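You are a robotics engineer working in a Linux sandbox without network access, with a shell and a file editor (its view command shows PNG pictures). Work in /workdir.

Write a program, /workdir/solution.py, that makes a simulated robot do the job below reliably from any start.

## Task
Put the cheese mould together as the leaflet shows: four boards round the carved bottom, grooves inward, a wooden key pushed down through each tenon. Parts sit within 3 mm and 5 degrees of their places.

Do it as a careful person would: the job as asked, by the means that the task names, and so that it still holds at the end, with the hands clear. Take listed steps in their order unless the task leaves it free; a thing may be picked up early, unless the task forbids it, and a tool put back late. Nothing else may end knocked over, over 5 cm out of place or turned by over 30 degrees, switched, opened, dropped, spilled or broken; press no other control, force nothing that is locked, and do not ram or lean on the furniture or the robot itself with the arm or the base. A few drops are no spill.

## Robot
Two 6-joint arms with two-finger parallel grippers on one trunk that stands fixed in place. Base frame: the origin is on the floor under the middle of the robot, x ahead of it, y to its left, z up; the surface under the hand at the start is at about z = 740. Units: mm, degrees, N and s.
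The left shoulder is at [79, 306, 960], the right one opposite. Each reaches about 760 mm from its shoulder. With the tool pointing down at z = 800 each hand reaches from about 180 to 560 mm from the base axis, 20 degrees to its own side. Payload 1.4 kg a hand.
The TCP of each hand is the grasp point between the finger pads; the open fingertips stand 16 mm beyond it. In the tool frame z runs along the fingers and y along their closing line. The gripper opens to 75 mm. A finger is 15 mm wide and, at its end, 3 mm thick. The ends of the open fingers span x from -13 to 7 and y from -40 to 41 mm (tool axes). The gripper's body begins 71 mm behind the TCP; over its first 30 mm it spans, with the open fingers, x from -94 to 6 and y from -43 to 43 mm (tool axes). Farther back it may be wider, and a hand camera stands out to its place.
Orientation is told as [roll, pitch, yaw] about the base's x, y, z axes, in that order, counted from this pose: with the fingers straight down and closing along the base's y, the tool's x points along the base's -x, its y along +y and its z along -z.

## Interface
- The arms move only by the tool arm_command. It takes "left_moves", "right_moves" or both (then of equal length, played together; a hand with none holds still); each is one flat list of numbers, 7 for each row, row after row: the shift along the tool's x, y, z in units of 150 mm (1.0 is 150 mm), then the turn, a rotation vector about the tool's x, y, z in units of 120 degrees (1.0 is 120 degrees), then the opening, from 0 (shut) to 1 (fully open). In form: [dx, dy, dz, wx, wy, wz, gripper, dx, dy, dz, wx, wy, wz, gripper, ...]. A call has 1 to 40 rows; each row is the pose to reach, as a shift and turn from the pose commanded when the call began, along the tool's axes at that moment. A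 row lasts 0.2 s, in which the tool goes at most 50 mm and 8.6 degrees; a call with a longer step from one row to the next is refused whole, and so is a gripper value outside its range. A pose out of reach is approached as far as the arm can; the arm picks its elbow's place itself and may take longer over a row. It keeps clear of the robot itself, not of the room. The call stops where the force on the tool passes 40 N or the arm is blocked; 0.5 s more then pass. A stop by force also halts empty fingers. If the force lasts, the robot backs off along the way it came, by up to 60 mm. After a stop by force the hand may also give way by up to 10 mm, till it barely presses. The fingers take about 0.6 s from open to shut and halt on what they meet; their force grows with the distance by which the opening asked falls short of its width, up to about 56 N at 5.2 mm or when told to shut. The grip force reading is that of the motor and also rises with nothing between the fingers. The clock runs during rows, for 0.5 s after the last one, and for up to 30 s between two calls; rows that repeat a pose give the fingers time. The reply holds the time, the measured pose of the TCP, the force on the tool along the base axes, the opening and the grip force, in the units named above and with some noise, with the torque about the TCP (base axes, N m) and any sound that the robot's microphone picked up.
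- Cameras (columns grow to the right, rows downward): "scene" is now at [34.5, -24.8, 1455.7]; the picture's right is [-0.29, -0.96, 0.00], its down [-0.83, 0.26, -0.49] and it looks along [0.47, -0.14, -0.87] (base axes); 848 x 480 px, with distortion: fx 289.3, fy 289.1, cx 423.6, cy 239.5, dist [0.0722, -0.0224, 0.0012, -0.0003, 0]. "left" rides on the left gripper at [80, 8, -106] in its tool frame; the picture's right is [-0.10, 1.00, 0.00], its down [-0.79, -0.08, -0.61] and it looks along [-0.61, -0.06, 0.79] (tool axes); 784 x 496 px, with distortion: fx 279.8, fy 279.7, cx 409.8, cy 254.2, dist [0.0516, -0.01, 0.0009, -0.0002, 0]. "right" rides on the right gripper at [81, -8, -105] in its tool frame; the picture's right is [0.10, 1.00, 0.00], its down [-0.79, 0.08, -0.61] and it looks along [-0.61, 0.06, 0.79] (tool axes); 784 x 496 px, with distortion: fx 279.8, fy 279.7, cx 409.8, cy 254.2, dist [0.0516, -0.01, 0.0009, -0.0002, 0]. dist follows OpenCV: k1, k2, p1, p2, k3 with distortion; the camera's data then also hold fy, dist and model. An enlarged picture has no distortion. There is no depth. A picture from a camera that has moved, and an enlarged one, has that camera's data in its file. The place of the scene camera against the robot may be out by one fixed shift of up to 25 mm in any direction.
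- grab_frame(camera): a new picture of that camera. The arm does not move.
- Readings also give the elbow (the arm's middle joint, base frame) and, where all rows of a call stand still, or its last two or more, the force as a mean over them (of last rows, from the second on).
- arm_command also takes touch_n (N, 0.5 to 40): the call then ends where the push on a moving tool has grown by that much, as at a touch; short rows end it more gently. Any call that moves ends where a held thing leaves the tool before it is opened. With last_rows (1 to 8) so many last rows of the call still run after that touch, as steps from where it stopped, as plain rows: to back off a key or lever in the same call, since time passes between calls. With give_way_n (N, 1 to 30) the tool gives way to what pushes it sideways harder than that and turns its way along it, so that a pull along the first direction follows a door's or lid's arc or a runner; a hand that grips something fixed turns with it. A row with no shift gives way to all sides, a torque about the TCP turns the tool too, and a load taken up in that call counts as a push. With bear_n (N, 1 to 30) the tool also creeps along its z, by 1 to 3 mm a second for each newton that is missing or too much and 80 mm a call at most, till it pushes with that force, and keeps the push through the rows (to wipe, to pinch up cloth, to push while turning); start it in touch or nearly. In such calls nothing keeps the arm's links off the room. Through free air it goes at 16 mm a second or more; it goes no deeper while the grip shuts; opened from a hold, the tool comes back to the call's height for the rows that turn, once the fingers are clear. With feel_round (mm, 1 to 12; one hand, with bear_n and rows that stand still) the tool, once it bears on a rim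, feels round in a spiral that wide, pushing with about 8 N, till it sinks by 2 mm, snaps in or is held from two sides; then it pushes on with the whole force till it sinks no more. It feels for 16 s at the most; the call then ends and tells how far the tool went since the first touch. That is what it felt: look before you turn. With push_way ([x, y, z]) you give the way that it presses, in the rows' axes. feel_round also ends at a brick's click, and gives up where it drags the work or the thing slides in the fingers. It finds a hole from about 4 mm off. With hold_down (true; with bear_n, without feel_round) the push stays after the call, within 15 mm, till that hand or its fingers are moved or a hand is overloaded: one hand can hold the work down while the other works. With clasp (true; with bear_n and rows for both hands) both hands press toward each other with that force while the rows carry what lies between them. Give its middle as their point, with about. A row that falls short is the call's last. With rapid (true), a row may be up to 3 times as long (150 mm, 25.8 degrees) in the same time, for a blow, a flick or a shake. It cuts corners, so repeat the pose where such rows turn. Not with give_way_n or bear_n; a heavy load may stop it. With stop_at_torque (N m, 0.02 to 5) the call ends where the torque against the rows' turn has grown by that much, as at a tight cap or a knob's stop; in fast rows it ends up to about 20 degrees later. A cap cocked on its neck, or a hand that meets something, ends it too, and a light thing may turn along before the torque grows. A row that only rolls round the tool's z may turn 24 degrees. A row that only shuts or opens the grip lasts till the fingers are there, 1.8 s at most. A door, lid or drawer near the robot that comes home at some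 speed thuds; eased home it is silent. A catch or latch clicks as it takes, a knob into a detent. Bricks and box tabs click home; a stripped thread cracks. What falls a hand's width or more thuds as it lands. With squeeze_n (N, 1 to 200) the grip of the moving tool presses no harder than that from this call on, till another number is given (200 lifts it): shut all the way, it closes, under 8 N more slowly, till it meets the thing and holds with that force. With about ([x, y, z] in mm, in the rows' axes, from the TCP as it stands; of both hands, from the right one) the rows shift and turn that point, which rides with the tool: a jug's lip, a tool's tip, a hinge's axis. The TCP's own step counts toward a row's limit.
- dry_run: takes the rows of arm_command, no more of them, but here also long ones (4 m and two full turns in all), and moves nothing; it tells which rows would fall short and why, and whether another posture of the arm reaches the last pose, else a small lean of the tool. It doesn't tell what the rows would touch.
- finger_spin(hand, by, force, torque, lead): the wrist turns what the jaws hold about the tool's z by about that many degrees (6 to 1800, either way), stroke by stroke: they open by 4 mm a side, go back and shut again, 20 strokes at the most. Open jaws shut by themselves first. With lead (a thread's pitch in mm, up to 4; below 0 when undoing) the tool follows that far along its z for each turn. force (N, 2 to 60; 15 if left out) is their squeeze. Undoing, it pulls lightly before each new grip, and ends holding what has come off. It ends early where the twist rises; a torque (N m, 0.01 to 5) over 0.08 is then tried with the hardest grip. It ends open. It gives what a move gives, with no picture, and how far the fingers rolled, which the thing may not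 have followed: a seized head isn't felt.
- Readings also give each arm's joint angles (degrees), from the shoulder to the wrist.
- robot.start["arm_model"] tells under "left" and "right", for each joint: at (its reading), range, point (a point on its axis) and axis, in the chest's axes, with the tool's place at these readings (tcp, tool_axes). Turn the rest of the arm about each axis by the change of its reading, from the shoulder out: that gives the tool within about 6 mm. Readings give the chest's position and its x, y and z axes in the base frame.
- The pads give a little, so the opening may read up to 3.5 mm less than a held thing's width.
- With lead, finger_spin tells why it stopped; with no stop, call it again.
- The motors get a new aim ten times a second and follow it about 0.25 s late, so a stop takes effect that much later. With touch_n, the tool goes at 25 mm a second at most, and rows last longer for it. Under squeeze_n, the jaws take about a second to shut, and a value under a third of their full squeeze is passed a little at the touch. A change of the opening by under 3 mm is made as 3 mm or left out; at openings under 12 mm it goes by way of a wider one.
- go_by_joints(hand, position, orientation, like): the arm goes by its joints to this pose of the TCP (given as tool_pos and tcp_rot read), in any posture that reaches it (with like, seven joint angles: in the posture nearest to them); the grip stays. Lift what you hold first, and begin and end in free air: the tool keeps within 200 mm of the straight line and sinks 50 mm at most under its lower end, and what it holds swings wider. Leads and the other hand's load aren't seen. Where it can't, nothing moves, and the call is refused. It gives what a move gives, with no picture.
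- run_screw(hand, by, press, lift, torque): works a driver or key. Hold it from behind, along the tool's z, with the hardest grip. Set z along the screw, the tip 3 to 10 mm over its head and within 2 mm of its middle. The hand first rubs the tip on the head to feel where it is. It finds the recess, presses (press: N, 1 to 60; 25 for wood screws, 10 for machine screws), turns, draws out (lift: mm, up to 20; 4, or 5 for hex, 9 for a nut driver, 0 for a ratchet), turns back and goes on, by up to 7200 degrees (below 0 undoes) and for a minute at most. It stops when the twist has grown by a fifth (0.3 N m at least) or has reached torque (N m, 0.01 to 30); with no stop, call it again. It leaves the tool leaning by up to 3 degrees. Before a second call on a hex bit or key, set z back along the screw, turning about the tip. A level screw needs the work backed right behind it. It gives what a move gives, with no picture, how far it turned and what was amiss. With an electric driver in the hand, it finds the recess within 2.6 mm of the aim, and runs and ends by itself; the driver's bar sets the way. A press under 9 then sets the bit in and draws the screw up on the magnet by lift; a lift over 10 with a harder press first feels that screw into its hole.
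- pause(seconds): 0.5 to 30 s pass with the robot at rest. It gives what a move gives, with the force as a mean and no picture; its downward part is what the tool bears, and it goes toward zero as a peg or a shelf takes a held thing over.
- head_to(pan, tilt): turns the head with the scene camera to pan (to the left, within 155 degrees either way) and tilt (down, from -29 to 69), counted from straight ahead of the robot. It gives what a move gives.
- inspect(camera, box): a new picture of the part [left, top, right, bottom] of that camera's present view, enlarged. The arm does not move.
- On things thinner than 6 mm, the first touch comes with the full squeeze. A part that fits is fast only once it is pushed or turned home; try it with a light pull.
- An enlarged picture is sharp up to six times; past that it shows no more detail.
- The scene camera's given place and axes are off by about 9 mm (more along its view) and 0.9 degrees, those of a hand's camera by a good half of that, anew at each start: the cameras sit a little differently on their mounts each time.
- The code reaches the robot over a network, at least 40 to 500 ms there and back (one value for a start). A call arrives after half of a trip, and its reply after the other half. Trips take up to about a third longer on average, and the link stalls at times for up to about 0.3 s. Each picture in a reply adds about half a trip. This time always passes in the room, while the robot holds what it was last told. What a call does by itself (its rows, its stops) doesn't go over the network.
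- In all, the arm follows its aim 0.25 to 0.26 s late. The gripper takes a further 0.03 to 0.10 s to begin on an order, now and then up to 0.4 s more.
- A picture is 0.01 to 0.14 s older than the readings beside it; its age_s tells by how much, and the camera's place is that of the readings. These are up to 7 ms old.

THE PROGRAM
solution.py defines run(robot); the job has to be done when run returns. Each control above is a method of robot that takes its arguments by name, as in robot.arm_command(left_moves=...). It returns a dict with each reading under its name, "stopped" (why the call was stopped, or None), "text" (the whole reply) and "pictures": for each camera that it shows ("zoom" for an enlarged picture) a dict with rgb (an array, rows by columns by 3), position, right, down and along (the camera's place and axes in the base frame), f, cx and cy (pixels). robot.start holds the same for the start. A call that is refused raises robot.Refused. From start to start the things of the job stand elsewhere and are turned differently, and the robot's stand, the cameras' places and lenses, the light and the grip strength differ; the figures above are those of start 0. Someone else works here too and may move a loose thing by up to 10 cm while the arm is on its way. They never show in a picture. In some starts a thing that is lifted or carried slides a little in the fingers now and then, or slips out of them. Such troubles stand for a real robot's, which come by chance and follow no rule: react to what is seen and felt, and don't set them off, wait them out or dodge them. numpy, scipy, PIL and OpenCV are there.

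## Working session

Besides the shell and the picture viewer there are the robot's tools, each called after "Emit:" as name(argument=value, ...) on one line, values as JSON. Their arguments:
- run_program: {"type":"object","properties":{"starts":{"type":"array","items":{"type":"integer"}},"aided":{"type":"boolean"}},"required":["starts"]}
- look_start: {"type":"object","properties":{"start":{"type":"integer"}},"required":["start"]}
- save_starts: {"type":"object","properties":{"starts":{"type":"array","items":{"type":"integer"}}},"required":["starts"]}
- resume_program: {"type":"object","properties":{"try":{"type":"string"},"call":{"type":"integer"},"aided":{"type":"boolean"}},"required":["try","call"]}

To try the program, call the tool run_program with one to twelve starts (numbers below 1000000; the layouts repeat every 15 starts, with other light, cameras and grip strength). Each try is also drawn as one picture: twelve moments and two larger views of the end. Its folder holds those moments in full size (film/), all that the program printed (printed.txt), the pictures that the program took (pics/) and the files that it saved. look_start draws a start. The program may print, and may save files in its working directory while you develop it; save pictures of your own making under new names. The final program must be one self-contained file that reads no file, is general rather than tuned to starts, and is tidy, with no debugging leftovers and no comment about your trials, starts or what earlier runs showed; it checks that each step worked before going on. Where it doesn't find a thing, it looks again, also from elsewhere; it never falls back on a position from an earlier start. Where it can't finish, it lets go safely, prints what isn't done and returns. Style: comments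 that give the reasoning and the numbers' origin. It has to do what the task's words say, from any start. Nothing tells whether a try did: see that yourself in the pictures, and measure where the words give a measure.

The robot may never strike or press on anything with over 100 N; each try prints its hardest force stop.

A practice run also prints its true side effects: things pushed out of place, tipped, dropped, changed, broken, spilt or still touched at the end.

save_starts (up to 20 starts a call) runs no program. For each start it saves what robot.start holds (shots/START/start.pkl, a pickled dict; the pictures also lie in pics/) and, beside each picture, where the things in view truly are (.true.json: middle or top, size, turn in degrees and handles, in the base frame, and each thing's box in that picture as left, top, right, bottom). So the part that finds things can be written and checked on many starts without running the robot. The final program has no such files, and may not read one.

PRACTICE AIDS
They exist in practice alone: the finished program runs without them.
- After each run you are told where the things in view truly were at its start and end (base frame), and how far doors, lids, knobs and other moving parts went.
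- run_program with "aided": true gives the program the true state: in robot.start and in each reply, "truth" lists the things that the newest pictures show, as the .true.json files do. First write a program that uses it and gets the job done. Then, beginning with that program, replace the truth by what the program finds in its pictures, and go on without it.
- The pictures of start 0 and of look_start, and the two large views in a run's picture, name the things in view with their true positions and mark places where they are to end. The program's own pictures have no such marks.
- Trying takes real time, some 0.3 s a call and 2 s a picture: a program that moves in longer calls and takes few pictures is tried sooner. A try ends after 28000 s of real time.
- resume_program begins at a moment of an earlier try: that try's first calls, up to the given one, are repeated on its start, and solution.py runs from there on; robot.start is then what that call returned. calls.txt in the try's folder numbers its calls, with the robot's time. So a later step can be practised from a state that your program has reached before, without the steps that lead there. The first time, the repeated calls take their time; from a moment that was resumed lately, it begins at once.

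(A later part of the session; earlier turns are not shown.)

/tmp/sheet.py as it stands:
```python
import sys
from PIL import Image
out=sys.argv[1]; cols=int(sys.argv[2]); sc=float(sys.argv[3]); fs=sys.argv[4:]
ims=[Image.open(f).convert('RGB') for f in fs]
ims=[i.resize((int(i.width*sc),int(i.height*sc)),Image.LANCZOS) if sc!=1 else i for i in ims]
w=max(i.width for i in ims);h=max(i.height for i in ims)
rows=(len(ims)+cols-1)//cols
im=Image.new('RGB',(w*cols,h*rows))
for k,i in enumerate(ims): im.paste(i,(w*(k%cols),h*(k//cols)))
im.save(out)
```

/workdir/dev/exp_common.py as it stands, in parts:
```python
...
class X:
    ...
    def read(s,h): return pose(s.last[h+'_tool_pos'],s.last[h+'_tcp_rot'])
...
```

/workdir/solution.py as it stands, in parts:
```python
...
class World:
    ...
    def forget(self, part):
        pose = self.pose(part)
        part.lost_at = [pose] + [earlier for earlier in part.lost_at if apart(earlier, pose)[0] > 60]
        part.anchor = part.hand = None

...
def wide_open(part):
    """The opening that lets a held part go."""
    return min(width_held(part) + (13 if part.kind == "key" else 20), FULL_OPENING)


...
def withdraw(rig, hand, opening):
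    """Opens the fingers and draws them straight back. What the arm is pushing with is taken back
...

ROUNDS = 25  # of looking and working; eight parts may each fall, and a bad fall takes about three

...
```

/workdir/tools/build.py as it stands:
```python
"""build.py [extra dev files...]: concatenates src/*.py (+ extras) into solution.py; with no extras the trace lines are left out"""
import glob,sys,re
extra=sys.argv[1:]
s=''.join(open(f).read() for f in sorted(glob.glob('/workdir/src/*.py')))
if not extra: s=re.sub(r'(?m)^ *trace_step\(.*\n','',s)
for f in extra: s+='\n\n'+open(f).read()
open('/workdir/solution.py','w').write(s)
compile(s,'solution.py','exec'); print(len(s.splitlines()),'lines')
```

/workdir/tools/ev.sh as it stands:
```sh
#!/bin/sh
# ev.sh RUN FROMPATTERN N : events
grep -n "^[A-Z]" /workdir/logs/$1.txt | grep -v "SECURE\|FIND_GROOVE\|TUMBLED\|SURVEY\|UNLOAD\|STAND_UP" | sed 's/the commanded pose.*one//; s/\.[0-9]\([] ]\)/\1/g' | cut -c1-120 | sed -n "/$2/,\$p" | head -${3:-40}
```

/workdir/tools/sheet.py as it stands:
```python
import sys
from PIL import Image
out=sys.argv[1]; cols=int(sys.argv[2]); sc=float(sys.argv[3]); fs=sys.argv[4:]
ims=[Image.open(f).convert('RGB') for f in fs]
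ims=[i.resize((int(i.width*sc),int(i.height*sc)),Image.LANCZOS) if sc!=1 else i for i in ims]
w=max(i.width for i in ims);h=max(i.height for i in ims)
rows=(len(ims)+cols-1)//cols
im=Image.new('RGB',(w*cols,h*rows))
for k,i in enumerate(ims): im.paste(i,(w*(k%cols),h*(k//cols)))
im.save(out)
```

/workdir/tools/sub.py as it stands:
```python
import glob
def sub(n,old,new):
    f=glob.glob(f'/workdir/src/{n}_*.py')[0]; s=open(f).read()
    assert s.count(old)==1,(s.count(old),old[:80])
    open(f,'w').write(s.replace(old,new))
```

Emit:
run_program(starts=[146,147,148,149,150,151,152,153,154,155])

```text
start 146: the program ran to its end; ended at 797 s after 665 calls; force stops 0; side effects: none; picture: runs/049_start146/film.png
truly, at the start (base frame, mm): carved mould bottom middle [362.0, 152.0, 751.0], turned -48.0 degrees; tenon board middle [574.0, 236.0, 772.0], turned 127.0 degrees; mortise board middle [540.0, 512.0, 772.0], turned -3.0 degrees; tenon board middle [405.0, 7.0, 772.0], turned 160.0 degrees; mortise board middle [585.0, -122.0, 772.0], turned 70.0 degrees; wooden key middle [452.0, 445.0, 773.0], turned -90.0 degrees; wooden key middle [512.0, 445.0, 773.0], turned -90.0 degrees; wooden key middle [452.0, -145.0, 773.0], turned -90.0 degrees; wooden key middle [512.0, -145.0, 773.0], turned -90.0 degrees
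truly, at the end (base frame, mm): carved mould bottom middle [353.0, 47.0, 751.0], turned -87.0 degrees; tenon board middle [419.0, 50.0, 772.0], turned 93.0 degrees; mortise board middle [350.0, 114.0, 772.0], turned -177.0 degrees; tenon board middle [285.0, 44.0, 772.0], turned -87.0 degrees; mortise board middle [355.0, -21.0, 772.0], turned 3.0 degrees; wooden key middle [415.0, 131.0, 794.0], turned -177.0 degrees; wooden key middle [281.0, 125.0, 794.0], turned -177.0 degrees; wooden key middle [424.0, -30.0, 794.0], turned -177.0 degrees; wooden key middle [289.0, -37.0, 794.0], turned -178.0 degrees
DROP mortise [351.4 -91.6 854.7]
in seat_mortise_board pic 105: Looking again: dropped.
DROP mortise [354.5 -90.4 815.5]
in seat_mortise_board pic 129: Looking again: dropped.
DROP key [446.7 443.7 846.1]
in seat_key pic 245: Looking again: dropped.
The mould is together.
real 1108 s, 332 pictures

start 147: the program ran to its end; ended at 620 s after 544 calls; force stops 0; side effects: none; picture: runs/049_start147/film.png
truly, at the start (base frame, mm): carved mould bottom middle [645.0, -39.0, 751.0], turned 97.0 degrees; tenon board middle [515.0, 264.0, 772.0], turned 6.0 degrees; mortise board middle [320.0, 291.0, 772.0], turned 76.0 degrees; tenon board middle [558.0, -314.0, 772.0], turned -11.0 degrees; mortise board middle [323.0, 59.0, 772.0], turned -166.0 degrees; wooden key middle [502.0, 395.0, 773.0], turned -90.0 degrees; wooden key middle [562.0, 395.0, 773.0], turned -90.0 degrees; wooden key middle [502.0, -195.0, 773.0], turned -90.0 degrees; wooden key middle [562.0, -195.0, 773.0], turned -90.0 degrees
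truly, at the end (base frame, mm): carved mould bottom middle [358.0, -3.0, 751.0], turned 92.0 degrees; tenon board middle [292.0, -5.0, 772.0], turned -88.0 degrees; mortise board middle [356.0, 64.0, 772.0], turned -178.0 degrees; tenon board middle [425.0, -2.0, 772.0], turned 92.0 degrees; mortise board middle [361.0, -71.0, 772.0], turned 2.0 degrees; wooden key middle [428.0, -83.0, 794.0], turned -178.0 degrees; wooden key middle [422.0, 79.0, 794.0], turned 2.0 degrees; wooden key middle [289.0, 76.0, 794.0], turned -178.0 degrees; wooden key middle [294.0, -87.0, 794.0], turned 2.0 degrees
DROP key [495.1 377.4 847.4]
in seat_key pic 160: Looking again: dropped.
The mould is together.
real 913 s, 261 pictures

start 148: the program ran to its end; ended at 594 s after 501 calls; force stops 0; side effects: none; picture: runs/049_start148/film.png
truly, at the start (base frame, mm): carved mould bottom middle [521.0, 104.0, 751.0], turned -52.0 degrees; tenon board middle [496.0, 368.0, 772.0], turned 7.0 degrees; mortise board middle [380.0, 566.0, 772.0], turned -144.0 degrees; tenon board middle [305.0, 56.0, 772.0], turned 177.0 degrees; mortise board middle [595.0, -102.0, 772.0], turned 117.0 degrees; wooden key middle [452.0, 445.0, 773.0], turned -90.0 degrees; wooden key middle [512.0, 445.0, 773.0], turned -90.0 degrees; wooden key middle [452.0, -145.0, 773.0], turned -90.0 degrees; wooden key middle [512.0, -145.0, 773.0], turned -90.0 degrees
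truly, at the end (base frame, mm): carved mould bottom middle [352.0, 41.0, 751.0], turned -89.0 degrees; tenon board middle [284.0, 40.0, 772.0], turned -89.0 degrees; mortise board middle [350.0, 109.0, 772.0], turned -179.0 degrees; tenon board middle [418.0, 42.0, 772.0], turned 92.0 degrees; mortise board middle [353.0, -27.0, 772.0], turned 1.0 degrees; wooden key middle [416.0, 124.0, 794.0], turned -178.0 degrees; wooden key middle [282.0, 120.0, 794.0], turned -178.0 degrees; wooden key middle [420.0, -38.0, 794.0], turned -178.0 degrees; wooden key middle [287.0, -42.0, 794.0], turned -178.0 degrees
DROP key [411.1 125.8 796.3]
in seat_key pic 194: Looking again: dropped.
The mould is together.
real 831 s, 244 pictures

start 149: the program ran to its end; ended at 987 s after 794 calls; force stops 0; side effects: none; picture: runs/049_start149/film.png
truly, at the start (base frame, mm): carved mould bottom middle [604.0, 188.0, 751.0], turned 21.0 degrees; tenon board middle [312.0, 114.0, 772.0], turned -13.0 degrees; mortise board middle [383.0, 484.0, 772.0], turned 11.0 degrees; tenon board middle [434.0, -35.0, 772.0], turned 160.0 degrees; mortise board middle [559.0, -123.0, 772.0], turned 4.0 degrees; wooden key middle [452.0, 395.0, 773.0], turned -90.0 degrees; wooden key middle [512.0, 395.0, 773.0], turned -90.0 degrees; wooden key middle [452.0, -195.0, 773.0], turned -90.0 degrees; wooden key middle [512.0, -195.0, 773.0], turned -90.0 degrees
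truly, at the end (base frame, mm): carved mould bottom middle [351.0, 6.0, 751.0], turned 2.0 degrees; tenon board middle [284.0, 2.0, 772.0], turned -87.0 degrees; mortise board middle [348.0, 72.0, 772.0], turned -178.0 degrees; tenon board middle [418.0, 7.0, 772.0], turned 93.0 degrees; mortise board middle [354.0, -63.0, 772.0], turned 2.0 degrees; wooden key middle [414.0, 88.0, 794.0], turned -178.0 degrees; wooden key middle [279.0, 83.0, 794.0], turned -178.0 degrees; wooden key middle [422.0, -74.0, 794.0], turned -178.0 degrees; wooden key middle [288.0, -79.0, 794.0], turned -177.0 degrees
DROP tenon [433.4 -46.0 858.1]
in set_down pic 27: Looking again: dropped.
in set_down pic 52: Looking again: the left arm stopped: stopped in row 5 (left hand): the held thing left the tool; the commanded pose is now the measured one.
in hand_over pic 69: Looking again: the left arm stopped: stopped in row 2 (left hand): the held thing left the tool; the commanded pose is now the measured one.
DROP tenon [266.9 4.9 855.9]
in seat_tenon_board pic 138: Looking again: dropped.
in lift pic 183: Looking again: the left arm stopped: stopped in row 4 (left hand): the held thing left the tool; the commanded pose is now the measured one.
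The mould is together.
real 1319 s, 365 pictures

start 150: the program ran to its end; ended at 713 s after 563 calls; force stops 0; side effects: none; picture: runs/049_start150/film.png
truly, at the start (base frame, mm): carved mould bottom middle [509.0, -181.0, 751.0], turned -113.0 degrees; tenon board middle [634.0, 181.0, 772.0], turned -130.0 degrees; mortise board middle [302.0, 206.0, 772.0], turned 133.0 degrees; tenon board middle [319.0, -359.0, 772.0], turned 143.0 degrees; mortise board middle [615.0, -516.0, 772.0], turned -99.0 degrees; wooden key middle [452.0, 145.0, 773.0], turned -90.0 degrees; wooden key middle [512.0, 145.0, 773.0], turned -90.0 degrees; wooden key middle [452.0, -445.0, 773.0], turned -90.0 degrees; wooden key middle [512.0, -445.0, 773.0], turned -90.0 degrees
truly, at the end (base frame, mm): carved mould bottom middle [340.0, -38.0, 751.0], turned -92.0 degrees; tenon board middle [407.0, -39.0, 772.0], turned 87.0 degrees; mortise board middle [343.0, 29.0, 772.0], turned 179.0 degrees; tenon board middle [273.0, -37.0, 772.0], turned -92.0 degrees; mortise board middle [336.0, -105.0, 772.0], turned -1.0 degrees; wooden key middle [410.0, 41.0, 794.0], turned 178.0 degrees; wooden key middle [276.0, 44.0, 794.0], turned 178.0 degrees; wooden key middle [403.0, -121.0, 794.0], turned 177.0 degrees; wooden key middle [269.0, -118.0, 794.0], turned 178.0 degrees
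DROP tenon [324.7 -150.9 859.7]
in seat_tenon_board pic 57: Looking again: dropped.
DROP tenon [319.1 -359.0 758.3]
in set_down pic 77: Looking again: dropped.
DROP key [512.4 -447.1 802.4]
in seat_key pic 231: Looking again: dropped.
The mould is together.
real 998 s, 287 pictures

start 151: the program ran to its end; ended at 1928 s after 1184 calls; force stops 0; side effects: none; picture: runs/049_start151/film.png
truly, at the start (base frame, mm): carved mould bottom middle [488.0, -62.0, 751.0], turned 164.0 degrees; tenon board middle [315.0, 146.0, 772.0], turned 106.0 degrees; mortise board middle [573.0, 249.0, 772.0], turned 26.0 degrees; tenon board middle [446.0, -340.0, 772.0], turned -10.0 degrees; mortise board middle [627.0, 46.0, 772.0], turned -102.0 degrees; wooden key middle [502.0, 345.0, 773.0], turned -90.0 degrees; wooden key middle [562.0, 345.0, 773.0], turned -90.0 degrees; wooden key middle [562.0, -245.0, 773.0], turned -90.0 degrees
truly, at the end (base frame, mm): carved mould bottom middle [354.0, 13.0, 751.0], turned -174.0 degrees; tenon board middle [288.0, 7.0, 772.0], turned -84.0 degrees; mortise board middle [347.0, 80.0, 772.0], turned -174.0 degrees; tenon board middle [421.0, 20.0, 772.0], turned 96.0 degrees; mortise board middle [362.0, -54.0, 772.0], turned 6.0 degrees; wooden key middle [413.0, 101.0, 794.0], turned -174.0 degrees; wooden key middle [297.0, -74.0, 794.0], turned 6.0 degrees; wooden key middle [430.0, -60.0, 794.0], turned -174.0 degrees; wooden key middle [278.0, 88.0, 794.0], turned -174.0 degrees
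DROP mortise [463.1 -133.4 858.6]
in seat_mortise_board pic 154: Looking again: dropped.
DROP mortise [369.2 -103.4 859.4]
in seat_mortise_board pic 207: Looking again: dropped.
DROP key [312.4 -96.2 845.8]
in seat_key pic 331: Looking again: dropped.
in drag pic 371: Looking again: a key is not where it was.
in drag pic 434: Looking again: a key is not where it was.
in drag pic 463: Looking again: a key is not where it was.
in take pic 478: Looking again: a key is not where it was.
in drag pic 491: Looking again: a key is not where it was.
The mould is together.
real 2249 s, 575 pictures

start 152: the program ran to its end; ended at 578 s after 499 calls; force stops 0; side effects: none; picture: runs/049_start152/film.png
truly, at the start (base frame, mm): carved mould bottom middle [444.0, -95.0, 751.0], turned 167.0 degrees; tenon board middle [604.0, -27.0, 772.0], turned -57.0 degrees; mortise board middle [424.0, 125.0, 772.0], turned -156.0 degrees; tenon board middle [610.0, -410.0, 772.0], turned 54.0 degrees; mortise board middle [496.0, -236.0, 772.0], turned 8.0 degrees; wooden key middle [502.0, 295.0, 773.0], turned -90.0 degrees; wooden key middle [562.0, 295.0, 773.0], turned -90.0 degrees; wooden key middle [502.0, -295.0, 773.0], turned -90.0 degrees; wooden key middle [562.0, -295.0, 773.0], turned -90.0 degrees
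truly, at the end (base frame, mm): carved mould bottom middle [367.0, -18.0, 751.0], turned 175.0 degrees; tenon board middle [434.0, -25.0, 772.0], turned 85.0 degrees; mortise board middle [373.0, 48.0, 772.0], turned 175.0 degrees; tenon board middle [300.0, -13.0, 772.0], turned -95.0 degrees; mortise board middle [361.0, -86.0, 772.0], turned -5.0 degrees; wooden key middle [442.0, 56.0, 794.0], turned 174.0 degrees; wooden key middle [307.0, 68.0, 794.0], turned 175.0 degrees; wooden key middle [427.0, -105.0, 794.0], turned 174.0 degrees; wooden key middle [293.0, -94.0, 794.0], turned 174.0 degrees
DROP mortise [386.7 157.1 861.3]
in set_down pic 31: Looking again: dropped.
The mould is together.
real 814 s, 239 pictures

start 153: the program ran to its end; ended at 770 s after 646 calls; force stops 0; side effects: none; picture: runs/049_start153/film.png
truly, at the start (base frame, mm): carved mould bottom middle [478.0, -124.0, 751.0], turned 144.0 degrees; tenon board middle [607.0, -182.0, 772.0], turned -100.0 degrees; mortise board middle [520.0, 27.0, 772.0], turned 179.0 degrees; tenon board middle [406.0, -319.0, 772.0], turned -155.0 degrees; mortise board middle [535.0, -441.0, 772.0], turned -171.0 degrees; wooden key middle [502.0, 95.0, 773.0], turned -90.0 degrees; wooden key middle [562.0, 95.0, 773.0], turned -90.0 degrees; wooden key middle [502.0, -495.0, 773.0], turned -90.0 degrees; wooden key middle [562.0, -495.0, 773.0], turned -90.0 degrees
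truly, at the end (base frame, mm): carved mould bottom middle [348.0, -16.0, 751.0], turned 174.0 degrees; tenon board middle [415.0, -23.0, 772.0], turned 85.0 degrees; mortise board middle [355.0, 51.0, 772.0], turned 174.0 degrees; tenon board middle [281.0, -9.0, 772.0], turned -96.0 degrees; mortise board middle [341.0, -83.0, 772.0], turned -6.0 degrees; wooden key middle [422.0, 59.0, 794.0], turned 175.0 degrees; wooden key middle [290.0, 72.0, 794.0], turned 176.0 degrees; wooden key middle [407.0, -104.0, 794.0], turned 174.0 degrees; wooden key middle [273.0, -89.0, 794.0], turned 173.0 degrees
DROP tenon [426.6 -60.9 863.7]
in seat_tenon_board pic 92: Looking again: dropped.
DROP key [421.6 74.2 838.7]
in seat_key pic 224: Looking again: dropped.
The mould is together.
real 1061 s, 305 pictures

start 154: the program ran to its end; ended at 849 s after 637 calls; force stops 0; side effects: none; picture: runs/049_start154/film.png
truly, at the start (base frame, mm): carved mould bottom middle [479.0, -79.0, 751.0], turned -67.0 degrees; tenon board middle [518.0, 94.0, 772.0], turned 28.0 degrees; mortise board middle [581.0, 298.0, 772.0], turned 143.0 degrees; tenon board middle [560.0, -222.0, 772.0], turned -163.0 degrees; mortise board middle [464.0, -342.0, 772.0], turned -4.0 degrees; wooden key middle [502.0, 195.0, 773.0], turned -90.0 degrees; wooden key middle [562.0, 195.0, 773.0], turned -90.0 degrees; wooden key middle [502.0, -395.0, 773.0], turned -90.0 degrees; wooden key middle [562.0, -395.0, 773.0], turned -90.0 degrees
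truly, at the end (base frame, mm): carved mould bottom middle [359.0, 3.0, 751.0], turned -88.0 degrees; tenon board middle [426.0, 5.0, 772.0], turned 92.0 degrees; mortise board middle [357.0, 70.0, 772.0], turned -178.0 degrees; tenon board middle [292.0, 1.0, 772.0], turned -88.0 degrees; mortise board middle [362.0, -65.0, 772.0], turned 2.0 degrees; wooden key middle [424.0, 86.0, 794.0], turned -178.0 degrees; wooden key middle [290.0, 82.0, 794.0], turned -178.0 degrees; wooden key middle [294.0, -81.0, 794.0], turned -178.0 degrees; wooden key middle [429.0, -76.0, 794.0], turned 1.0 degrees
DROP tenon [542.0 -232.7 772.6]
in seat_tenon_board pic 86: Looking again: dropped.
DROP tenon [271.0 -4.5 740.2]
in seat_tenon_board pic 112: Looking again: dropped.
DROP key [429.8 -212.4 848.7]
in seat_key pic 246: Looking again: dropped.
The mould is together.
real 1104 s, 311 pictures

start 155: the program ran to its end; ended at 1088 s after 651 calls; force stops 0; side effects: none; picture: runs/049_start155/film.png
truly, at the start (base frame, mm): carved mould bottom middle [468.0, -47.0, 751.0], turned 16.0 degrees; tenon board middle [594.0, 119.0, 772.0], turned -19.0 degrees; mortise board middle [374.0, 128.0, 772.0], turned -175.0 degrees; tenon board middle [335.0, 64.0, 772.0], turned -175.0 degrees; mortise board middle [668.0, -200.0, 772.0], turned 94.0 degrees; wooden key middle [452.0, 245.0, 773.0], turned -90.0 degrees; wooden key middle [512.0, 245.0, 773.0], turned -90.0 degrees; wooden key middle [452.0, -345.0, 773.0], turned -90.0 degrees; wooden key middle [512.0, -345.0, 773.0], turned -90.0 degrees
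truly, at the end (base frame, mm): carved mould bottom middle [369.0, 14.0, 751.0], turned 3.0 degrees; tenon board middle [437.0, 19.0, 772.0], turned 92.0 degrees; mortise board middle [367.0, 82.0, 772.0], turned -176.0 degrees; tenon board middle [302.0, 10.0, 772.0], turned -88.0 degrees; mortise board middle [372.0, -53.0, 772.0], turned 4.0 degrees; wooden key middle [433.0, 100.0, 794.0], turned -178.0 degrees; wooden key middle [299.0, 91.0, 794.0], turned -178.0 degrees; wooden key middle [440.0, -62.0, 794.0], turned -178.0 degrees; wooden key middle [306.0, -71.0, 794.0], turned -178.0 degrees
DROP tenon [321.3 301.3 762.9]
in set_down pic 37: Looking again: dropped.
DROP tenon [327.5 124.0 860.1]
in seat_tenon_board pic 77: Looking again: dropped.
DROP key [427.4 92.6 819.1]
in seat_key pic 223: Looking again: dropped.
The mould is together.
real 1309 s, 306 pictures
```

```bash
cd /workdir; for r in runs/049_*; do cp $r/log.txt logs/$(basename $r).txt; done; diff -r src backup/src_049 && echo "src unchanged since batch 049"; sh tools/ev.sh 049_start151 "DROP key" 40 | grep -v CHECKP | cut -c1-100; python3 tools/sheet.py pics/s.png 3 0.5 $(ls runs/049_start151/ov/{369,371,432,434,461,463,478,489,491}.jpg 2>/dev/null)
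```

```text
src unchanged since batch 049
933:DROP key [312 -96 845]
936:TROUBLE dropped in seat_key
1016:PARK key10@[327 -99 746]
1017:DRAG key10@[327 -99 746]
1029:TROUBLE a key is not where it was in drag
1176:PARK key10@[328 -109 743]
1177:DRAG key10@[328 -109 743]
1189:TROUBLE a key is not where it was in drag
1222:PARK key10@[328 -113 743]
1223:DRAG key10@[328 -113 743]
1243:TROUBLE a key is not where it was in drag
1264:PARK key10@[329 -121 743]
1266:TAKE key10@[329 -121 743] right c4 o24
1283:TROUBLE a key is not where it was in take
1308:PARK key10@[331 -115 743]
1309:DRAG key10@[331 -115 743]
1316:TROUBLE a key is not where it was in drag
1396:PARK key10@[327 -121 743]
1398:TAKE key10@[327 -121 743] right c9 o16
1412:LIFT key10@[327 -123 746]
1417:SET_DOWN key10@[325 -124 782]
1428:RELEASE key10@[352 -134 747]
1434:TAKE key10@[352 -135 746] left c7 o24
1450:LIFT key10@[352 -136 746]
1453:HAND_OVER key10@[351 -134 782] right c0 o30
1471:SEAT_KEY key10@[378 -59 925] [285 71 762]
1498:RELEASE key10@[284 71 762]
1504:TAKE key8@[587 307 741] left c3 o30
1520:LIFT key8@[589 306 741]
1523:SEAT_KEY key8@[584 307 776] [290 -91 762]
```

View /workdir/pics/s.png

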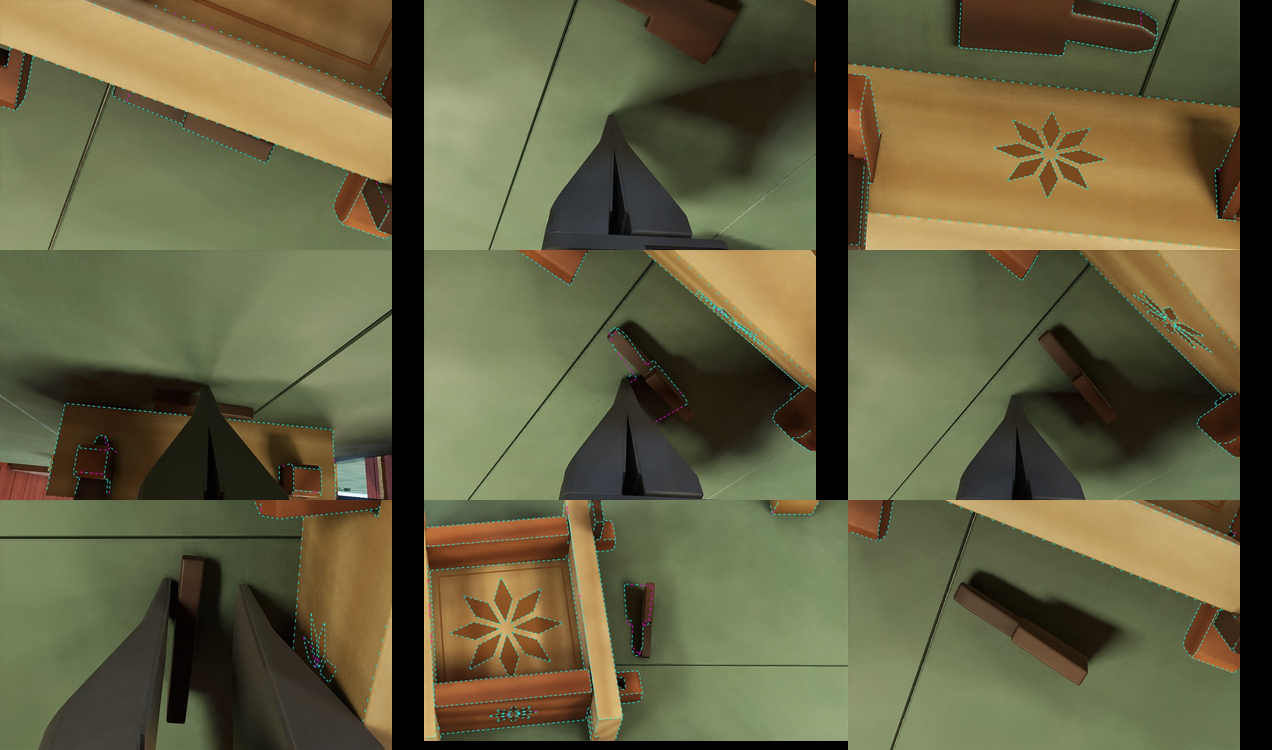

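```bash
cd /workdir; python3 - <<'EOF'
exec(open('/workdir/tools/sub.py').read())
sub(90,'ROUNDS = 25  # of looking and working; eight parts may each fall, and a bad fall takes about three','ROUNDS = 25  # of looking and working: three for each of the eight parts that may fall, and a last look')
EOF
python3 tools/build.py; python3 tools/lint.py solution.py; echo "--- leftovers:"; grep -n -i "trace_step\|open(\|pickle\|truth\|import os\|imwrite\|DROP\b\|debug\|trial\|earlier run\|start [0-9]\|layout" solution.py; echo "--- prints:"; grep -n "print(" solution.py; echo "--- number origins:"; grep -n -i "measured\|came to\|fitted\|are from\|were " solution.py | cut -c1-150; sed -n '/^def give_up/,$p' solution.py; mkdir -p backup/src_final; cp src/* backup/src_final/; cp solution.py backup/solution_final.py; md5sum solution.py
```

```text
2353 lines
unused global run
--- leftovers:
1327:def wide_open(part):
1642:        takes = [Grasp(part.hand, inv(part.anchor), inv(part.anchor), wide_open(part), 0)]
1787:    world, hand, opening, rest = rig.world, part.hand, wide_open(part), rest_of(part)
1826:    world, giver, hold, opening = rig.world, part.hand, part.anchor, wide_open(part)
2331:            withdraw(rig, hand, wide_open(part))
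--- prints:
2346:                print("The mould is together.")
2351:            print(f"Looking again: {trouble}.")
2353:    print("Not in place:", ", ".join(undone(rig.world)))
--- number origins:
158:# The outer sizes are the parts' own; the joints' sizes were measured in enlarged pictures, to
295:    """One finger in tool axes, with its pad at y = 0; its outline was fitted to the hand cameras'
377:    # shared among the joints' zeros and their sag; what neither explains came to 1 mm and 0.3 degrees.
527:# which cancels the light and the camera's cast. Means and spreads are from the parts' pictures.
600:    """Points on the edges that the picture should show if all were as believed."""
723:    """The share of a part's edges that were found, or None if too little was in view. It is taken
769:    """Takes in a picture and returns those of the parts that are not where they were believed.
793:# Degrees by which friction lets each joint trail its aim, as measured in free air. The joints
943:        """Looks at parts (or at points among them) and returns those that are not where they were believed."""
1061:    """How far points are from the table's middle line, about which the two holders stand evenly."""
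1145:def fitted_places(world, kind):
1179:            if try_poses(rig, part, fitted_places(world, kind), picture.camera):
2211:    """Moves the loose boards off this ground; tells whether there were any."""
def give_up(rig):
    """Puts down what is still in a hand, on a free spot or else straight below, and clears the hands."""
    world = rig.world
    for hand in HANDS:
        with contextlib.suppress(Trouble):
            secure(rig)
            if world.held(hand):
                park(rig, world.held(hand), [], [])
        if part := world.held(hand):
            with contextlib.suppress(Trouble):
                rig.push(hand, (0, 0, TABLE - carry(world.pose(part), part.shape.corners)[:, 2].min()), 6)
            withdraw(rig, hand, wide_open(part))
            world.forget(part)
        with contextlib.suppress(Trouble):
            move_aside(rig, hand)


def run(robot):
    rig = Rig(robot)
    rig.note(robot.head_to(pan=0, tilt=60))
    rig.world.head = camera_pose(robot.grab_frame(camera="scene")["pictures"]["scene"])
    for rounds_left in reversed(range(ROUNDS)):
        try:
            secure(rig)
            survey(rig)
            if not undone(rig.world):
                print("The mould is together.")
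                return
            if rounds_left:
                work(rig)
        except Trouble as trouble:
            print(f"Looking again: {trouble}.")
    give_up(rig)
    print("Not in place:", ", ".join(undone(rig.world)))
a729103b8a22d19d54657df434dfb758  solution.py
```

```bash
cd /workdir; python3 - <<'EOF'
exec(open('/workdir/tools/sub.py').read())
sub(90,'''            withdraw(rig, hand, wide_open(part))
            world.forget(part)
''','''            with contextlib.suppress(Trouble):
                withdraw(rig, hand, wide_open(part))
            world.forget(part)
''')
EOF
python3 tools/build.py; python3 tools/lint.py solution.py; cp src/* backup/src_final/; cp solution.py backup/solution_final.py; md5sum solution.py
```

```text
2354 lines
unused global run
65d49db983e8ccc970469044daa26a28  solution.py
```

Emit:
run_program(starts=[156,157,158,159,160,161,162,163,164,165,166,167])

```text
start 156: the program ran to its end; ended at 921 s after 656 calls; force stops 0; side effects: none; picture: runs/050_start156/film.png
truly, at the start (base frame, mm): carved mould bottom middle [540.0, -116.0, 751.0], turned -121.0 degrees; tenon board middle [537.0, 327.0, 772.0], turned -26.0 degrees; mortise board middle [534.0, 148.0, 772.0], turned -175.0 degrees; tenon board middle [622.0, -329.0, 772.0], turned -85.0 degrees; mortise board middle [411.0, 68.0, 772.0], turned -9.0 degrees; wooden key middle [452.0, 245.0, 773.0], turned -90.0 degrees; wooden key middle [512.0, 245.0, 773.0], turned -90.0 degrees; wooden key middle [452.0, -345.0, 773.0], turned -90.0 degrees; wooden key middle [512.0, -345.0, 773.0], turned -90.0 degrees
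truly, at the end (base frame, mm): carved mould bottom middle [352.0, -15.0, 751.0], turned -92.0 degrees; tenon board middle [420.0, -16.0, 772.0], turned 88.0 degrees; mortise board middle [354.0, 53.0, 772.0], turned 178.0 degrees; tenon board middle [285.0, -11.0, 772.0], turned -92.0 degrees; mortise board middle [350.0, -81.0, 772.0], turned -2.0 degrees; wooden key middle [422.0, 65.0, 794.0], turned 179.0 degrees; wooden key middle [288.0, 70.0, 794.0], turned 178.0 degrees; wooden key middle [417.0, -97.0, 794.0], turned 178.0 degrees; wooden key middle [282.0, -93.0, 794.0], turned 178.0 degrees
Looking again: the left arm stopped: stopped in row 4 (left hand): the held thing left the tool; the commanded pose is now the measured one.
The mould is together.

start 157: the program ran to its end; ended at 661 s after 551 calls; force stops 0; side effects: none; picture: runs/050_start157/film.png
truly, at the start (base frame, mm): carved mould bottom middle [355.0, -2.0, 751.0], turned -45.0 degrees; tenon board middle [565.0, 137.0, 772.0], turned 110.0 degrees; mortise board middle [323.0, 199.0, 772.0], turned 49.0 degrees; tenon board middle [519.0, -90.0, 772.0], turned -123.0 degrees; mortise board middle [644.0, -300.0, 772.0], turned -70.0 degrees; wooden key middle [452.0, 295.0, 773.0], turned -90.0 degrees; wooden key middle [512.0, 295.0, 773.0], turned -90.0 degrees; wooden key middle [452.0, -295.0, 773.0], turned -90.0 degrees; wooden key middle [512.0, -295.0, 773.0], turned -90.0 degrees
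truly, at the end (base frame, mm): carved mould bottom middle [357.0, 20.0, 751.0], turned -3.0 degrees; tenon board middle [424.0, 18.0, 772.0], turned 87.0 degrees; mortise board middle [361.0, 89.0, 772.0], turned 177.0 degrees; tenon board middle [291.0, 26.0, 772.0], turned -93.0 degrees; mortise board middle [355.0, -46.0, 772.0], turned -3.0 degrees; wooden key middle [428.0, 99.0, 794.0], turned 178.0 degrees; wooden key middle [294.0, 107.0, 794.0], turned 178.0 degrees; wooden key middle [421.0, -64.0, 794.0], turned 177.0 degrees; wooden key middle [287.0, -55.0, 794.0], turned 177.0 degrees
Looking again: the left arm stopped: stopped in row 4 (left hand): the held thing left the tool; the commanded pose is now the measured one.
Looking again: a bottom is not where it was.
The mould is together.

start 158: the program ran to its end; ended at 774 s after 650 calls; force stops 0; side effects: none; picture: runs/050_start158/film.png
truly, at the start (base frame, mm): carved mould bottom middle [552.0, 62.0, 751.0], turned 173.0 degrees; tenon board middle [630.0, 267.0, 772.0], turned -98.0 degrees; mortise board middle [458.0, 194.0, 772.0], turned -18.0 degrees; tenon board middle [570.0, -79.0, 772.0], turned 14.0 degrees; mortise board middle [467.0, -298.0, 772.0], turned 90.0 degrees; wooden key middle [502.0, 345.0, 773.0], turned -90.0 degrees; wooden key middle [562.0, 345.0, 773.0], turned -90.0 degrees; wooden key middle [502.0, -245.0, 773.0], turned -90.0 degrees; wooden key middle [562.0, -245.0, 773.0], turned -90.0 degrees
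truly, at the end (base frame, mm): carved mould bottom middle [361.0, -4.0, 751.0], turned 177.0 degrees; tenon board middle [294.0, -2.0, 772.0], turned -93.0 degrees; mortise board middle [364.0, 63.0, 772.0], turned 177.0 degrees; tenon board middle [428.0, -8.0, 772.0], turned 87.0 degrees; mortise board middle [358.0, -72.0, 772.0], turned -3.0 degrees; wooden key middle [432.0, 73.0, 794.0], turned 177.0 degrees; wooden key middle [298.0, 79.0, 794.0], turned -3.0 degrees; wooden key middle [290.0, -83.0, 794.0], turned -3.0 degrees; wooden key middle [424.0, -89.0, 794.0], turned -3.0 degrees
Looking again: the left arm stopped: stopped in row 4 (left hand): the held thing left the tool; the commanded pose is now the measured one.
Looking again: a tenon is not where it was.
The mould is together.

start 159: the program ran to its end; ended at 627 s after 521 calls; force stops 0; side effects: none; picture: runs/050_start159/film.png
truly, at the start (base frame, mm): carved mould bottom middle [482.0, -23.0, 751.0], turned -68.0 degrees; tenon board middle [343.0, 264.0, 772.0], turned 73.0 degrees; mortise board middle [507.0, 149.0, 772.0], turned -8.0 degrees; tenon board middle [501.0, -314.0, 772.0], turned 163.0 degrees; mortise board middle [651.0, -72.0, 772.0], turned 90.0 degrees; wooden key middle [502.0, 345.0, 773.0], turned -90.0 degrees; wooden key middle [562.0, 345.0, 773.0], turned -90.0 degrees; wooden key middle [502.0, -245.0, 773.0], turned -90.0 degrees; wooden key middle [562.0, -245.0, 773.0], turned -90.0 degrees
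truly, at the end (base frame, mm): carved mould bottom middle [369.0, -13.0, 751.0], turned -88.0 degrees; tenon board middle [437.0, -11.0, 772.0], turned 91.0 degrees; mortise board middle [368.0, 55.0, 772.0], turned -178.0 degrees; tenon board middle [302.0, -16.0, 772.0], turned -89.0 degrees; mortise board middle [370.0, -81.0, 772.0], turned 2.0 degrees; wooden key middle [435.0, 70.0, 794.0], turned -178.0 degrees; wooden key middle [300.0, 65.0, 794.0], turned -179.0 degrees; wooden key middle [438.0, -92.0, 794.0], turned -179.0 degrees; wooden key middle [303.0, -97.0, 794.0], turned -179.0 degrees
The mould is together.

start 160: the program ran to its end; ended at 595 s after 516 calls; force stops 0; side effects: none; picture: runs/050_start160/film.png
truly, at the start (base frame, mm): carved mould bottom middle [396.0, 53.0, 751.0], turned 32.0 degrees; tenon board middle [596.0, 188.0, 772.0], turned -170.0 degrees; mortise board middle [353.0, 318.0, 772.0], turned 76.0 degrees; tenon board middle [607.0, 47.0, 772.0], turned -5.0 degrees; mortise board middle [488.0, -211.0, 772.0], turned -165.0 degrees; wooden key middle [562.0, 295.0, 773.0], turned -90.0 degrees; wooden key middle [502.0, -295.0, 773.0], turned -90.0 degrees; wooden key middle [562.0, -295.0, 773.0], turned -90.0 degrees
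truly, at the end (base frame, mm): carved mould bottom middle [354.0, 1.0, 751.0], turned -1.0 degrees; tenon board middle [421.0, 0.0, 772.0], turned 89.0 degrees; mortise board middle [356.0, 69.0, 772.0], turned 179.0 degrees; tenon board middle [287.0, 3.0, 772.0], turned -92.0 degrees; mortise board middle [352.0, -66.0, 772.0], turned -1.0 degrees; wooden key middle [423.0, 81.0, 794.0], turned 179.0 degrees; wooden key middle [289.0, 85.0, 794.0], turned 178.0 degrees; wooden key middle [419.0, -80.0, 794.0], turned 179.0 degrees; wooden key middle [284.0, -78.0, 794.0], turned 178.0 degrees
The mould is together.

start 161: the program ran to its end; ended at 764 s after 513 calls; force stops 0; side effects: none; picture: runs/050_start161/film.png
truly, at the start (base frame, mm): carved mould bottom middle [362.0, 152.0, 751.0], turned -48.0 degrees; tenon board middle [574.0, 236.0, 772.0], turned 127.0 degrees; mortise board middle [540.0, 512.0, 772.0], turned -3.0 degrees; tenon board middle [405.0, 7.0, 772.0], turned 160.0 degrees; mortise board middle [585.0, -122.0, 772.0], turned 70.0 degrees; wooden key middle [452.0, 445.0, 773.0], turned -90.0 degrees; wooden key middle [512.0, 445.0, 773.0], turned -90.0 degrees; wooden key middle [452.0, -145.0, 773.0], turned -90.0 degrees; wooden key middle [512.0, -145.0, 773.0], turned -90.0 degrees
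truly, at the end (base frame, mm): carved mould bottom middle [354.0, 35.0, 751.0], turned -85.0 degrees; tenon board middle [421.0, 40.0, 772.0], turned 95.0 degrees; mortise board middle [347.0, 103.0, 772.0], turned -176.0 degrees; tenon board middle [287.0, 31.0, 772.0], turned -85.0 degrees; mortise board middle [360.0, -32.0, 772.0], turned 4.0 degrees; wooden key middle [414.0, 120.0, 794.0], turned -177.0 degrees; wooden key middle [280.0, 112.0, 794.0], turned -175.0 degrees; wooden key middle [428.0, -41.0, 794.0], turned -177.0 degrees; wooden key middle [294.0, -50.0, 794.0], turned -176.0 degrees
The mould is together.

start 162: the program ran to its end; ended at 678 s after 510 calls; force stops 0; side effects: none; picture: runs/050_start162/film.png
truly, at the start (base frame, mm): carved mould bottom middle [645.0, -39.0, 751.0], turned 97.0 degrees; tenon board middle [515.0, 264.0, 772.0], turned 6.0 degrees; mortise board middle [320.0, 291.0, 772.0], turned 76.0 degrees; tenon board middle [558.0, -313.0, 772.0], turned -11.0 degrees; mortise board middle [323.0, 59.0, 772.0], turned -166.0 degrees; wooden key middle [502.0, 395.0, 773.0], turned -90.0 degrees; wooden key middle [562.0, 395.0, 773.0], turned -90.0 degrees; wooden key middle [502.0, -195.0, 773.0], turned -90.0 degrees; wooden key middle [562.0, -195.0, 773.0], turned -90.0 degrees
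truly, at the end (base frame, mm): carved mould bottom middle [359.0, 2.0, 751.0], turned 92.0 degrees; tenon board middle [292.0, -2.0, 772.0], turned -88.0 degrees; mortise board middle [358.0, 69.0, 772.0], turned -178.0 degrees; tenon board middle [427.0, 4.0, 772.0], turned 92.0 degrees; mortise board middle [362.0, -66.0, 772.0], turned 2.0 degrees; wooden key middle [424.0, 85.0, 794.0], turned -178.0 degrees; wooden key middle [289.0, 79.0, 794.0], turned 2.0 degrees; wooden key middle [429.0, -77.0, 794.0], turned -179.0 degrees; wooden key middle [295.0, -83.0, 794.0], turned 2.0 degrees
The mould is together.

start 163: the program ran to its end; ended at 741 s after 486 calls; force stops 0; side effects: none; picture: runs/050_start163/film.png
truly, at the start (base frame, mm): carved mould bottom middle [521.0, 104.0, 751.0], turned -52.0 degrees; tenon board middle [496.0, 368.0, 772.0], turned 7.0 degrees; mortise board middle [380.0, 566.0, 772.0], turned -144.0 degrees; tenon board middle [305.0, 56.0, 772.0], turned 177.0 degrees; mortise board middle [595.0, -102.0, 772.0], turned 117.0 degrees; wooden key middle [452.0, 445.0, 773.0], turned -90.0 degrees; wooden key middle [512.0, 445.0, 773.0], turned -90.0 degrees; wooden key middle [452.0, -145.0, 773.0], turned -90.0 degrees; wooden key middle [512.0, -145.0, 773.0], turned -90.0 degrees
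truly, at the end (base frame, mm): carved mould bottom middle [345.0, 39.0, 751.0], turned -90.0 degrees; tenon board middle [278.0, 38.0, 772.0], turned -90.0 degrees; mortise board middle [346.0, 107.0, 772.0], turned -179.0 degrees; tenon board middle [413.0, 39.0, 772.0], turned 90.0 degrees; mortise board middle [345.0, -29.0, 772.0], turned 1.0 degrees; wooden key middle [413.0, 121.0, 794.0], turned -179.0 degrees; wooden key middle [278.0, 119.0, 794.0], turned -180.0 degrees; wooden key middle [278.0, -43.0, 794.0], turned -179.0 degrees; wooden key middle [412.0, -41.0, 794.0], turned 180.0 degrees
The mould is together.

start 164: the program ran to its end; ended at 702 s after 588 calls; force stops 0; side effects: none; picture: runs/050_start164/film.png
truly, at the start (base frame, mm): carved mould bottom middle [604.0, 188.0, 751.0], turned 21.0 degrees; tenon board middle [312.0, 114.0, 772.0], turned -13.0 degrees; mortise board middle [383.0, 484.0, 772.0], turned 11.0 degrees; tenon board middle [434.0, -35.0, 772.0], turned 160.0 degrees; mortise board middle [559.0, -123.0, 772.0], turned 4.0 degrees; wooden key middle [452.0, 395.0, 773.0], turned -90.0 degrees; wooden key middle [512.0, 395.0, 773.0], turned -90.0 degrees; wooden key middle [452.0, -195.0, 773.0], turned -90.0 degrees; wooden key middle [512.0, -195.0, 773.0], turned -90.0 degrees
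truly, at the end (base frame, mm): carved mould bottom middle [350.0, 3.0, 751.0], turned 1.0 degrees; tenon board middle [282.0, 3.0, 772.0], turned -89.0 degrees; mortise board middle [349.0, 71.0, 772.0], turned -179.0 degrees; tenon board middle [417.0, 4.0, 772.0], turned 91.0 degrees; mortise board middle [351.0, -64.0, 772.0], turned 1.0 degrees; wooden key middle [416.0, 86.0, 794.0], turned -180.0 degrees; wooden key middle [281.0, 84.0, 794.0], turned -179.0 degrees; wooden key middle [417.0, -76.0, 794.0], turned -179.0 degrees; wooden key middle [283.0, -78.0, 794.0], turned -179.0 degrees
The mould is together.

start 165: the program ran to its end; ended at 559 s after 472 calls; force stops 0; side effects: none; picture: runs/050_start165/film.png
truly, at the start (base frame, mm): carved mould bottom middle [509.0, -181.0, 751.0], turned -113.0 degrees; tenon board middle [634.0, 181.0, 772.0], turned -130.0 degrees; mortise board middle [302.0, 206.0, 772.0], turned 133.0 degrees; tenon board middle [319.0, -359.0, 772.0], turned 143.0 degrees; mortise board middle [615.0, -516.0, 772.0], turned -99.0 degrees; wooden key middle [452.0, 145.0, 773.0], turned -90.0 degrees; wooden key middle [512.0, 145.0, 773.0], turned -90.0 degrees; wooden key middle [452.0, -445.0, 773.0], turned -90.0 degrees; wooden key middle [512.0, -445.0, 773.0], turned -90.0 degrees
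truly, at the end (base frame, mm): carved mould bottom middle [357.0, -35.0, 751.0], turned -91.0 degrees; tenon board middle [424.0, -36.0, 772.0], turned 88.0 degrees; mortise board middle [359.0, 33.0, 772.0], turned 179.0 degrees; tenon board middle [290.0, -33.0, 772.0], turned -91.0 degrees; mortise board middle [355.0, -102.0, 772.0], turned -1.0 degrees; wooden key middle [426.0, 46.0, 794.0], turned 179.0 degrees; wooden key middle [291.0, 48.0, 794.0], turned 179.0 degrees; wooden key middle [421.0, -117.0, 794.0], turned 178.0 degrees; wooden key middle [288.0, -114.0, 794.0], turned -180.0 degrees
The mould is together.

start 166: the program ran to its end; ended at 741 s after 577 calls; force stops 0; side effects: none; picture: runs/050_start166/film.png
truly, at the start (base frame, mm): carved mould bottom middle [488.0, -62.0, 751.0], turned 164.0 degrees; tenon board middle [315.0, 146.0, 772.0], turned 106.0 degrees; mortise board middle [573.0, 249.0, 772.0], turned 26.0 degrees; tenon board middle [446.0, -340.0, 772.0], turned -10.0 degrees; mortise board middle [627.0, 46.0, 772.0], turned -102.0 degrees; wooden key middle [502.0, 345.0, 773.0], turned -90.0 degrees; wooden key middle [562.0, 345.0, 773.0], turned -90.0 degrees; wooden key middle [502.0, -245.0, 773.0], turned -90.0 degrees; wooden key middle [562.0, -245.0, 773.0], turned -90.0 degrees
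truly, at the end (base frame, mm): carved mould bottom middle [346.0, 17.0, 751.0], turned -176.0 degrees; tenon board middle [279.0, 12.0, 772.0], turned -87.0 degrees; mortise board middle [342.0, 85.0, 772.0], turned -175.0 degrees; tenon board middle [413.0, 23.0, 772.0], turned 94.0 degrees; mortise board middle [350.0, -50.0, 772.0], turned 4.0 degrees; wooden key middle [274.0, 93.0, 794.0], turned -177.0 degrees; wooden key middle [407.0, 104.0, 794.0], turned 4.0 degrees; wooden key middle [418.0, -58.0, 794.0], turned -176.0 degrees; wooden key middle [283.0, -69.0, 794.0], turned -177.0 degrees
The mould is together.

start 167: the program ran to its end; ended at 514 s after 471 calls; force stops 0; side effects: none; picture: runs/050_start167/film.png
truly, at the start (base frame, mm): carved mould bottom middle [444.0, -95.0, 751.0], turned 167.0 degrees; tenon board middle [604.0, -27.0, 772.0], turned -57.0 degrees; mortise board middle [424.0, 125.0, 772.0], turned -156.0 degrees; tenon board middle [610.0, -410.0, 772.0], turned 54.0 degrees; mortise board middle [496.0, -236.0, 772.0], turned 8.0 degrees; wooden key middle [502.0, 295.0, 773.0], turned -90.0 degrees; wooden key middle [562.0, 295.0, 773.0], turned -90.0 degrees; wooden key middle [502.0, -295.0, 773.0], turned -90.0 degrees; wooden key middle [562.0, -295.0, 773.0], turned -90.0 degrees
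truly, at the end (base frame, mm): carved mould bottom middle [366.0, -15.0, 751.0], turned 176.0 degrees; tenon board middle [433.0, -20.0, 772.0], turned 87.0 degrees; mortise board middle [370.0, 52.0, 772.0], turned 176.0 degrees; tenon board middle [299.0, -12.0, 772.0], turned -93.0 degrees; mortise board middle [362.0, -83.0, 772.0], turned -3.0 degrees; wooden key middle [438.0, 60.0, 794.0], turned 177.0 degrees; wooden key middle [304.0, 69.0, 794.0], turned 178.0 degrees; wooden key middle [428.0, -102.0, 794.0], turned 176.0 degrees; wooden key middle [294.0, -93.0, 794.0], turned 176.0 degrees
The mould is together.
```

```bash
cd /workdir && md5sum solution.py backup/solution_final.py && wc -l solution.py && ls runs | tail -20 && ls runs/050_start167 && ls tools
```

```text
65d49db983e8ccc970469044daa26a28  solution.py
65d49db983e8ccc970469044daa26a28  backup/solution_final.py
2354 solution.py
049_start148
049_start149
049_start150
049_start151
049_start152
049_start153
049_start154
049_start155
050_start156
050_start157
050_start158
050_start159
050_start160
050_start161
050_start162
050_start163
050_start164
050_start165
050_start166
050_start167
calls.txt
film
film.png
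pics
printed.txt
solution.py
build.py
dev.sh
ev.sh
lint.py
sheet.py
steps.sh
sub.py
```

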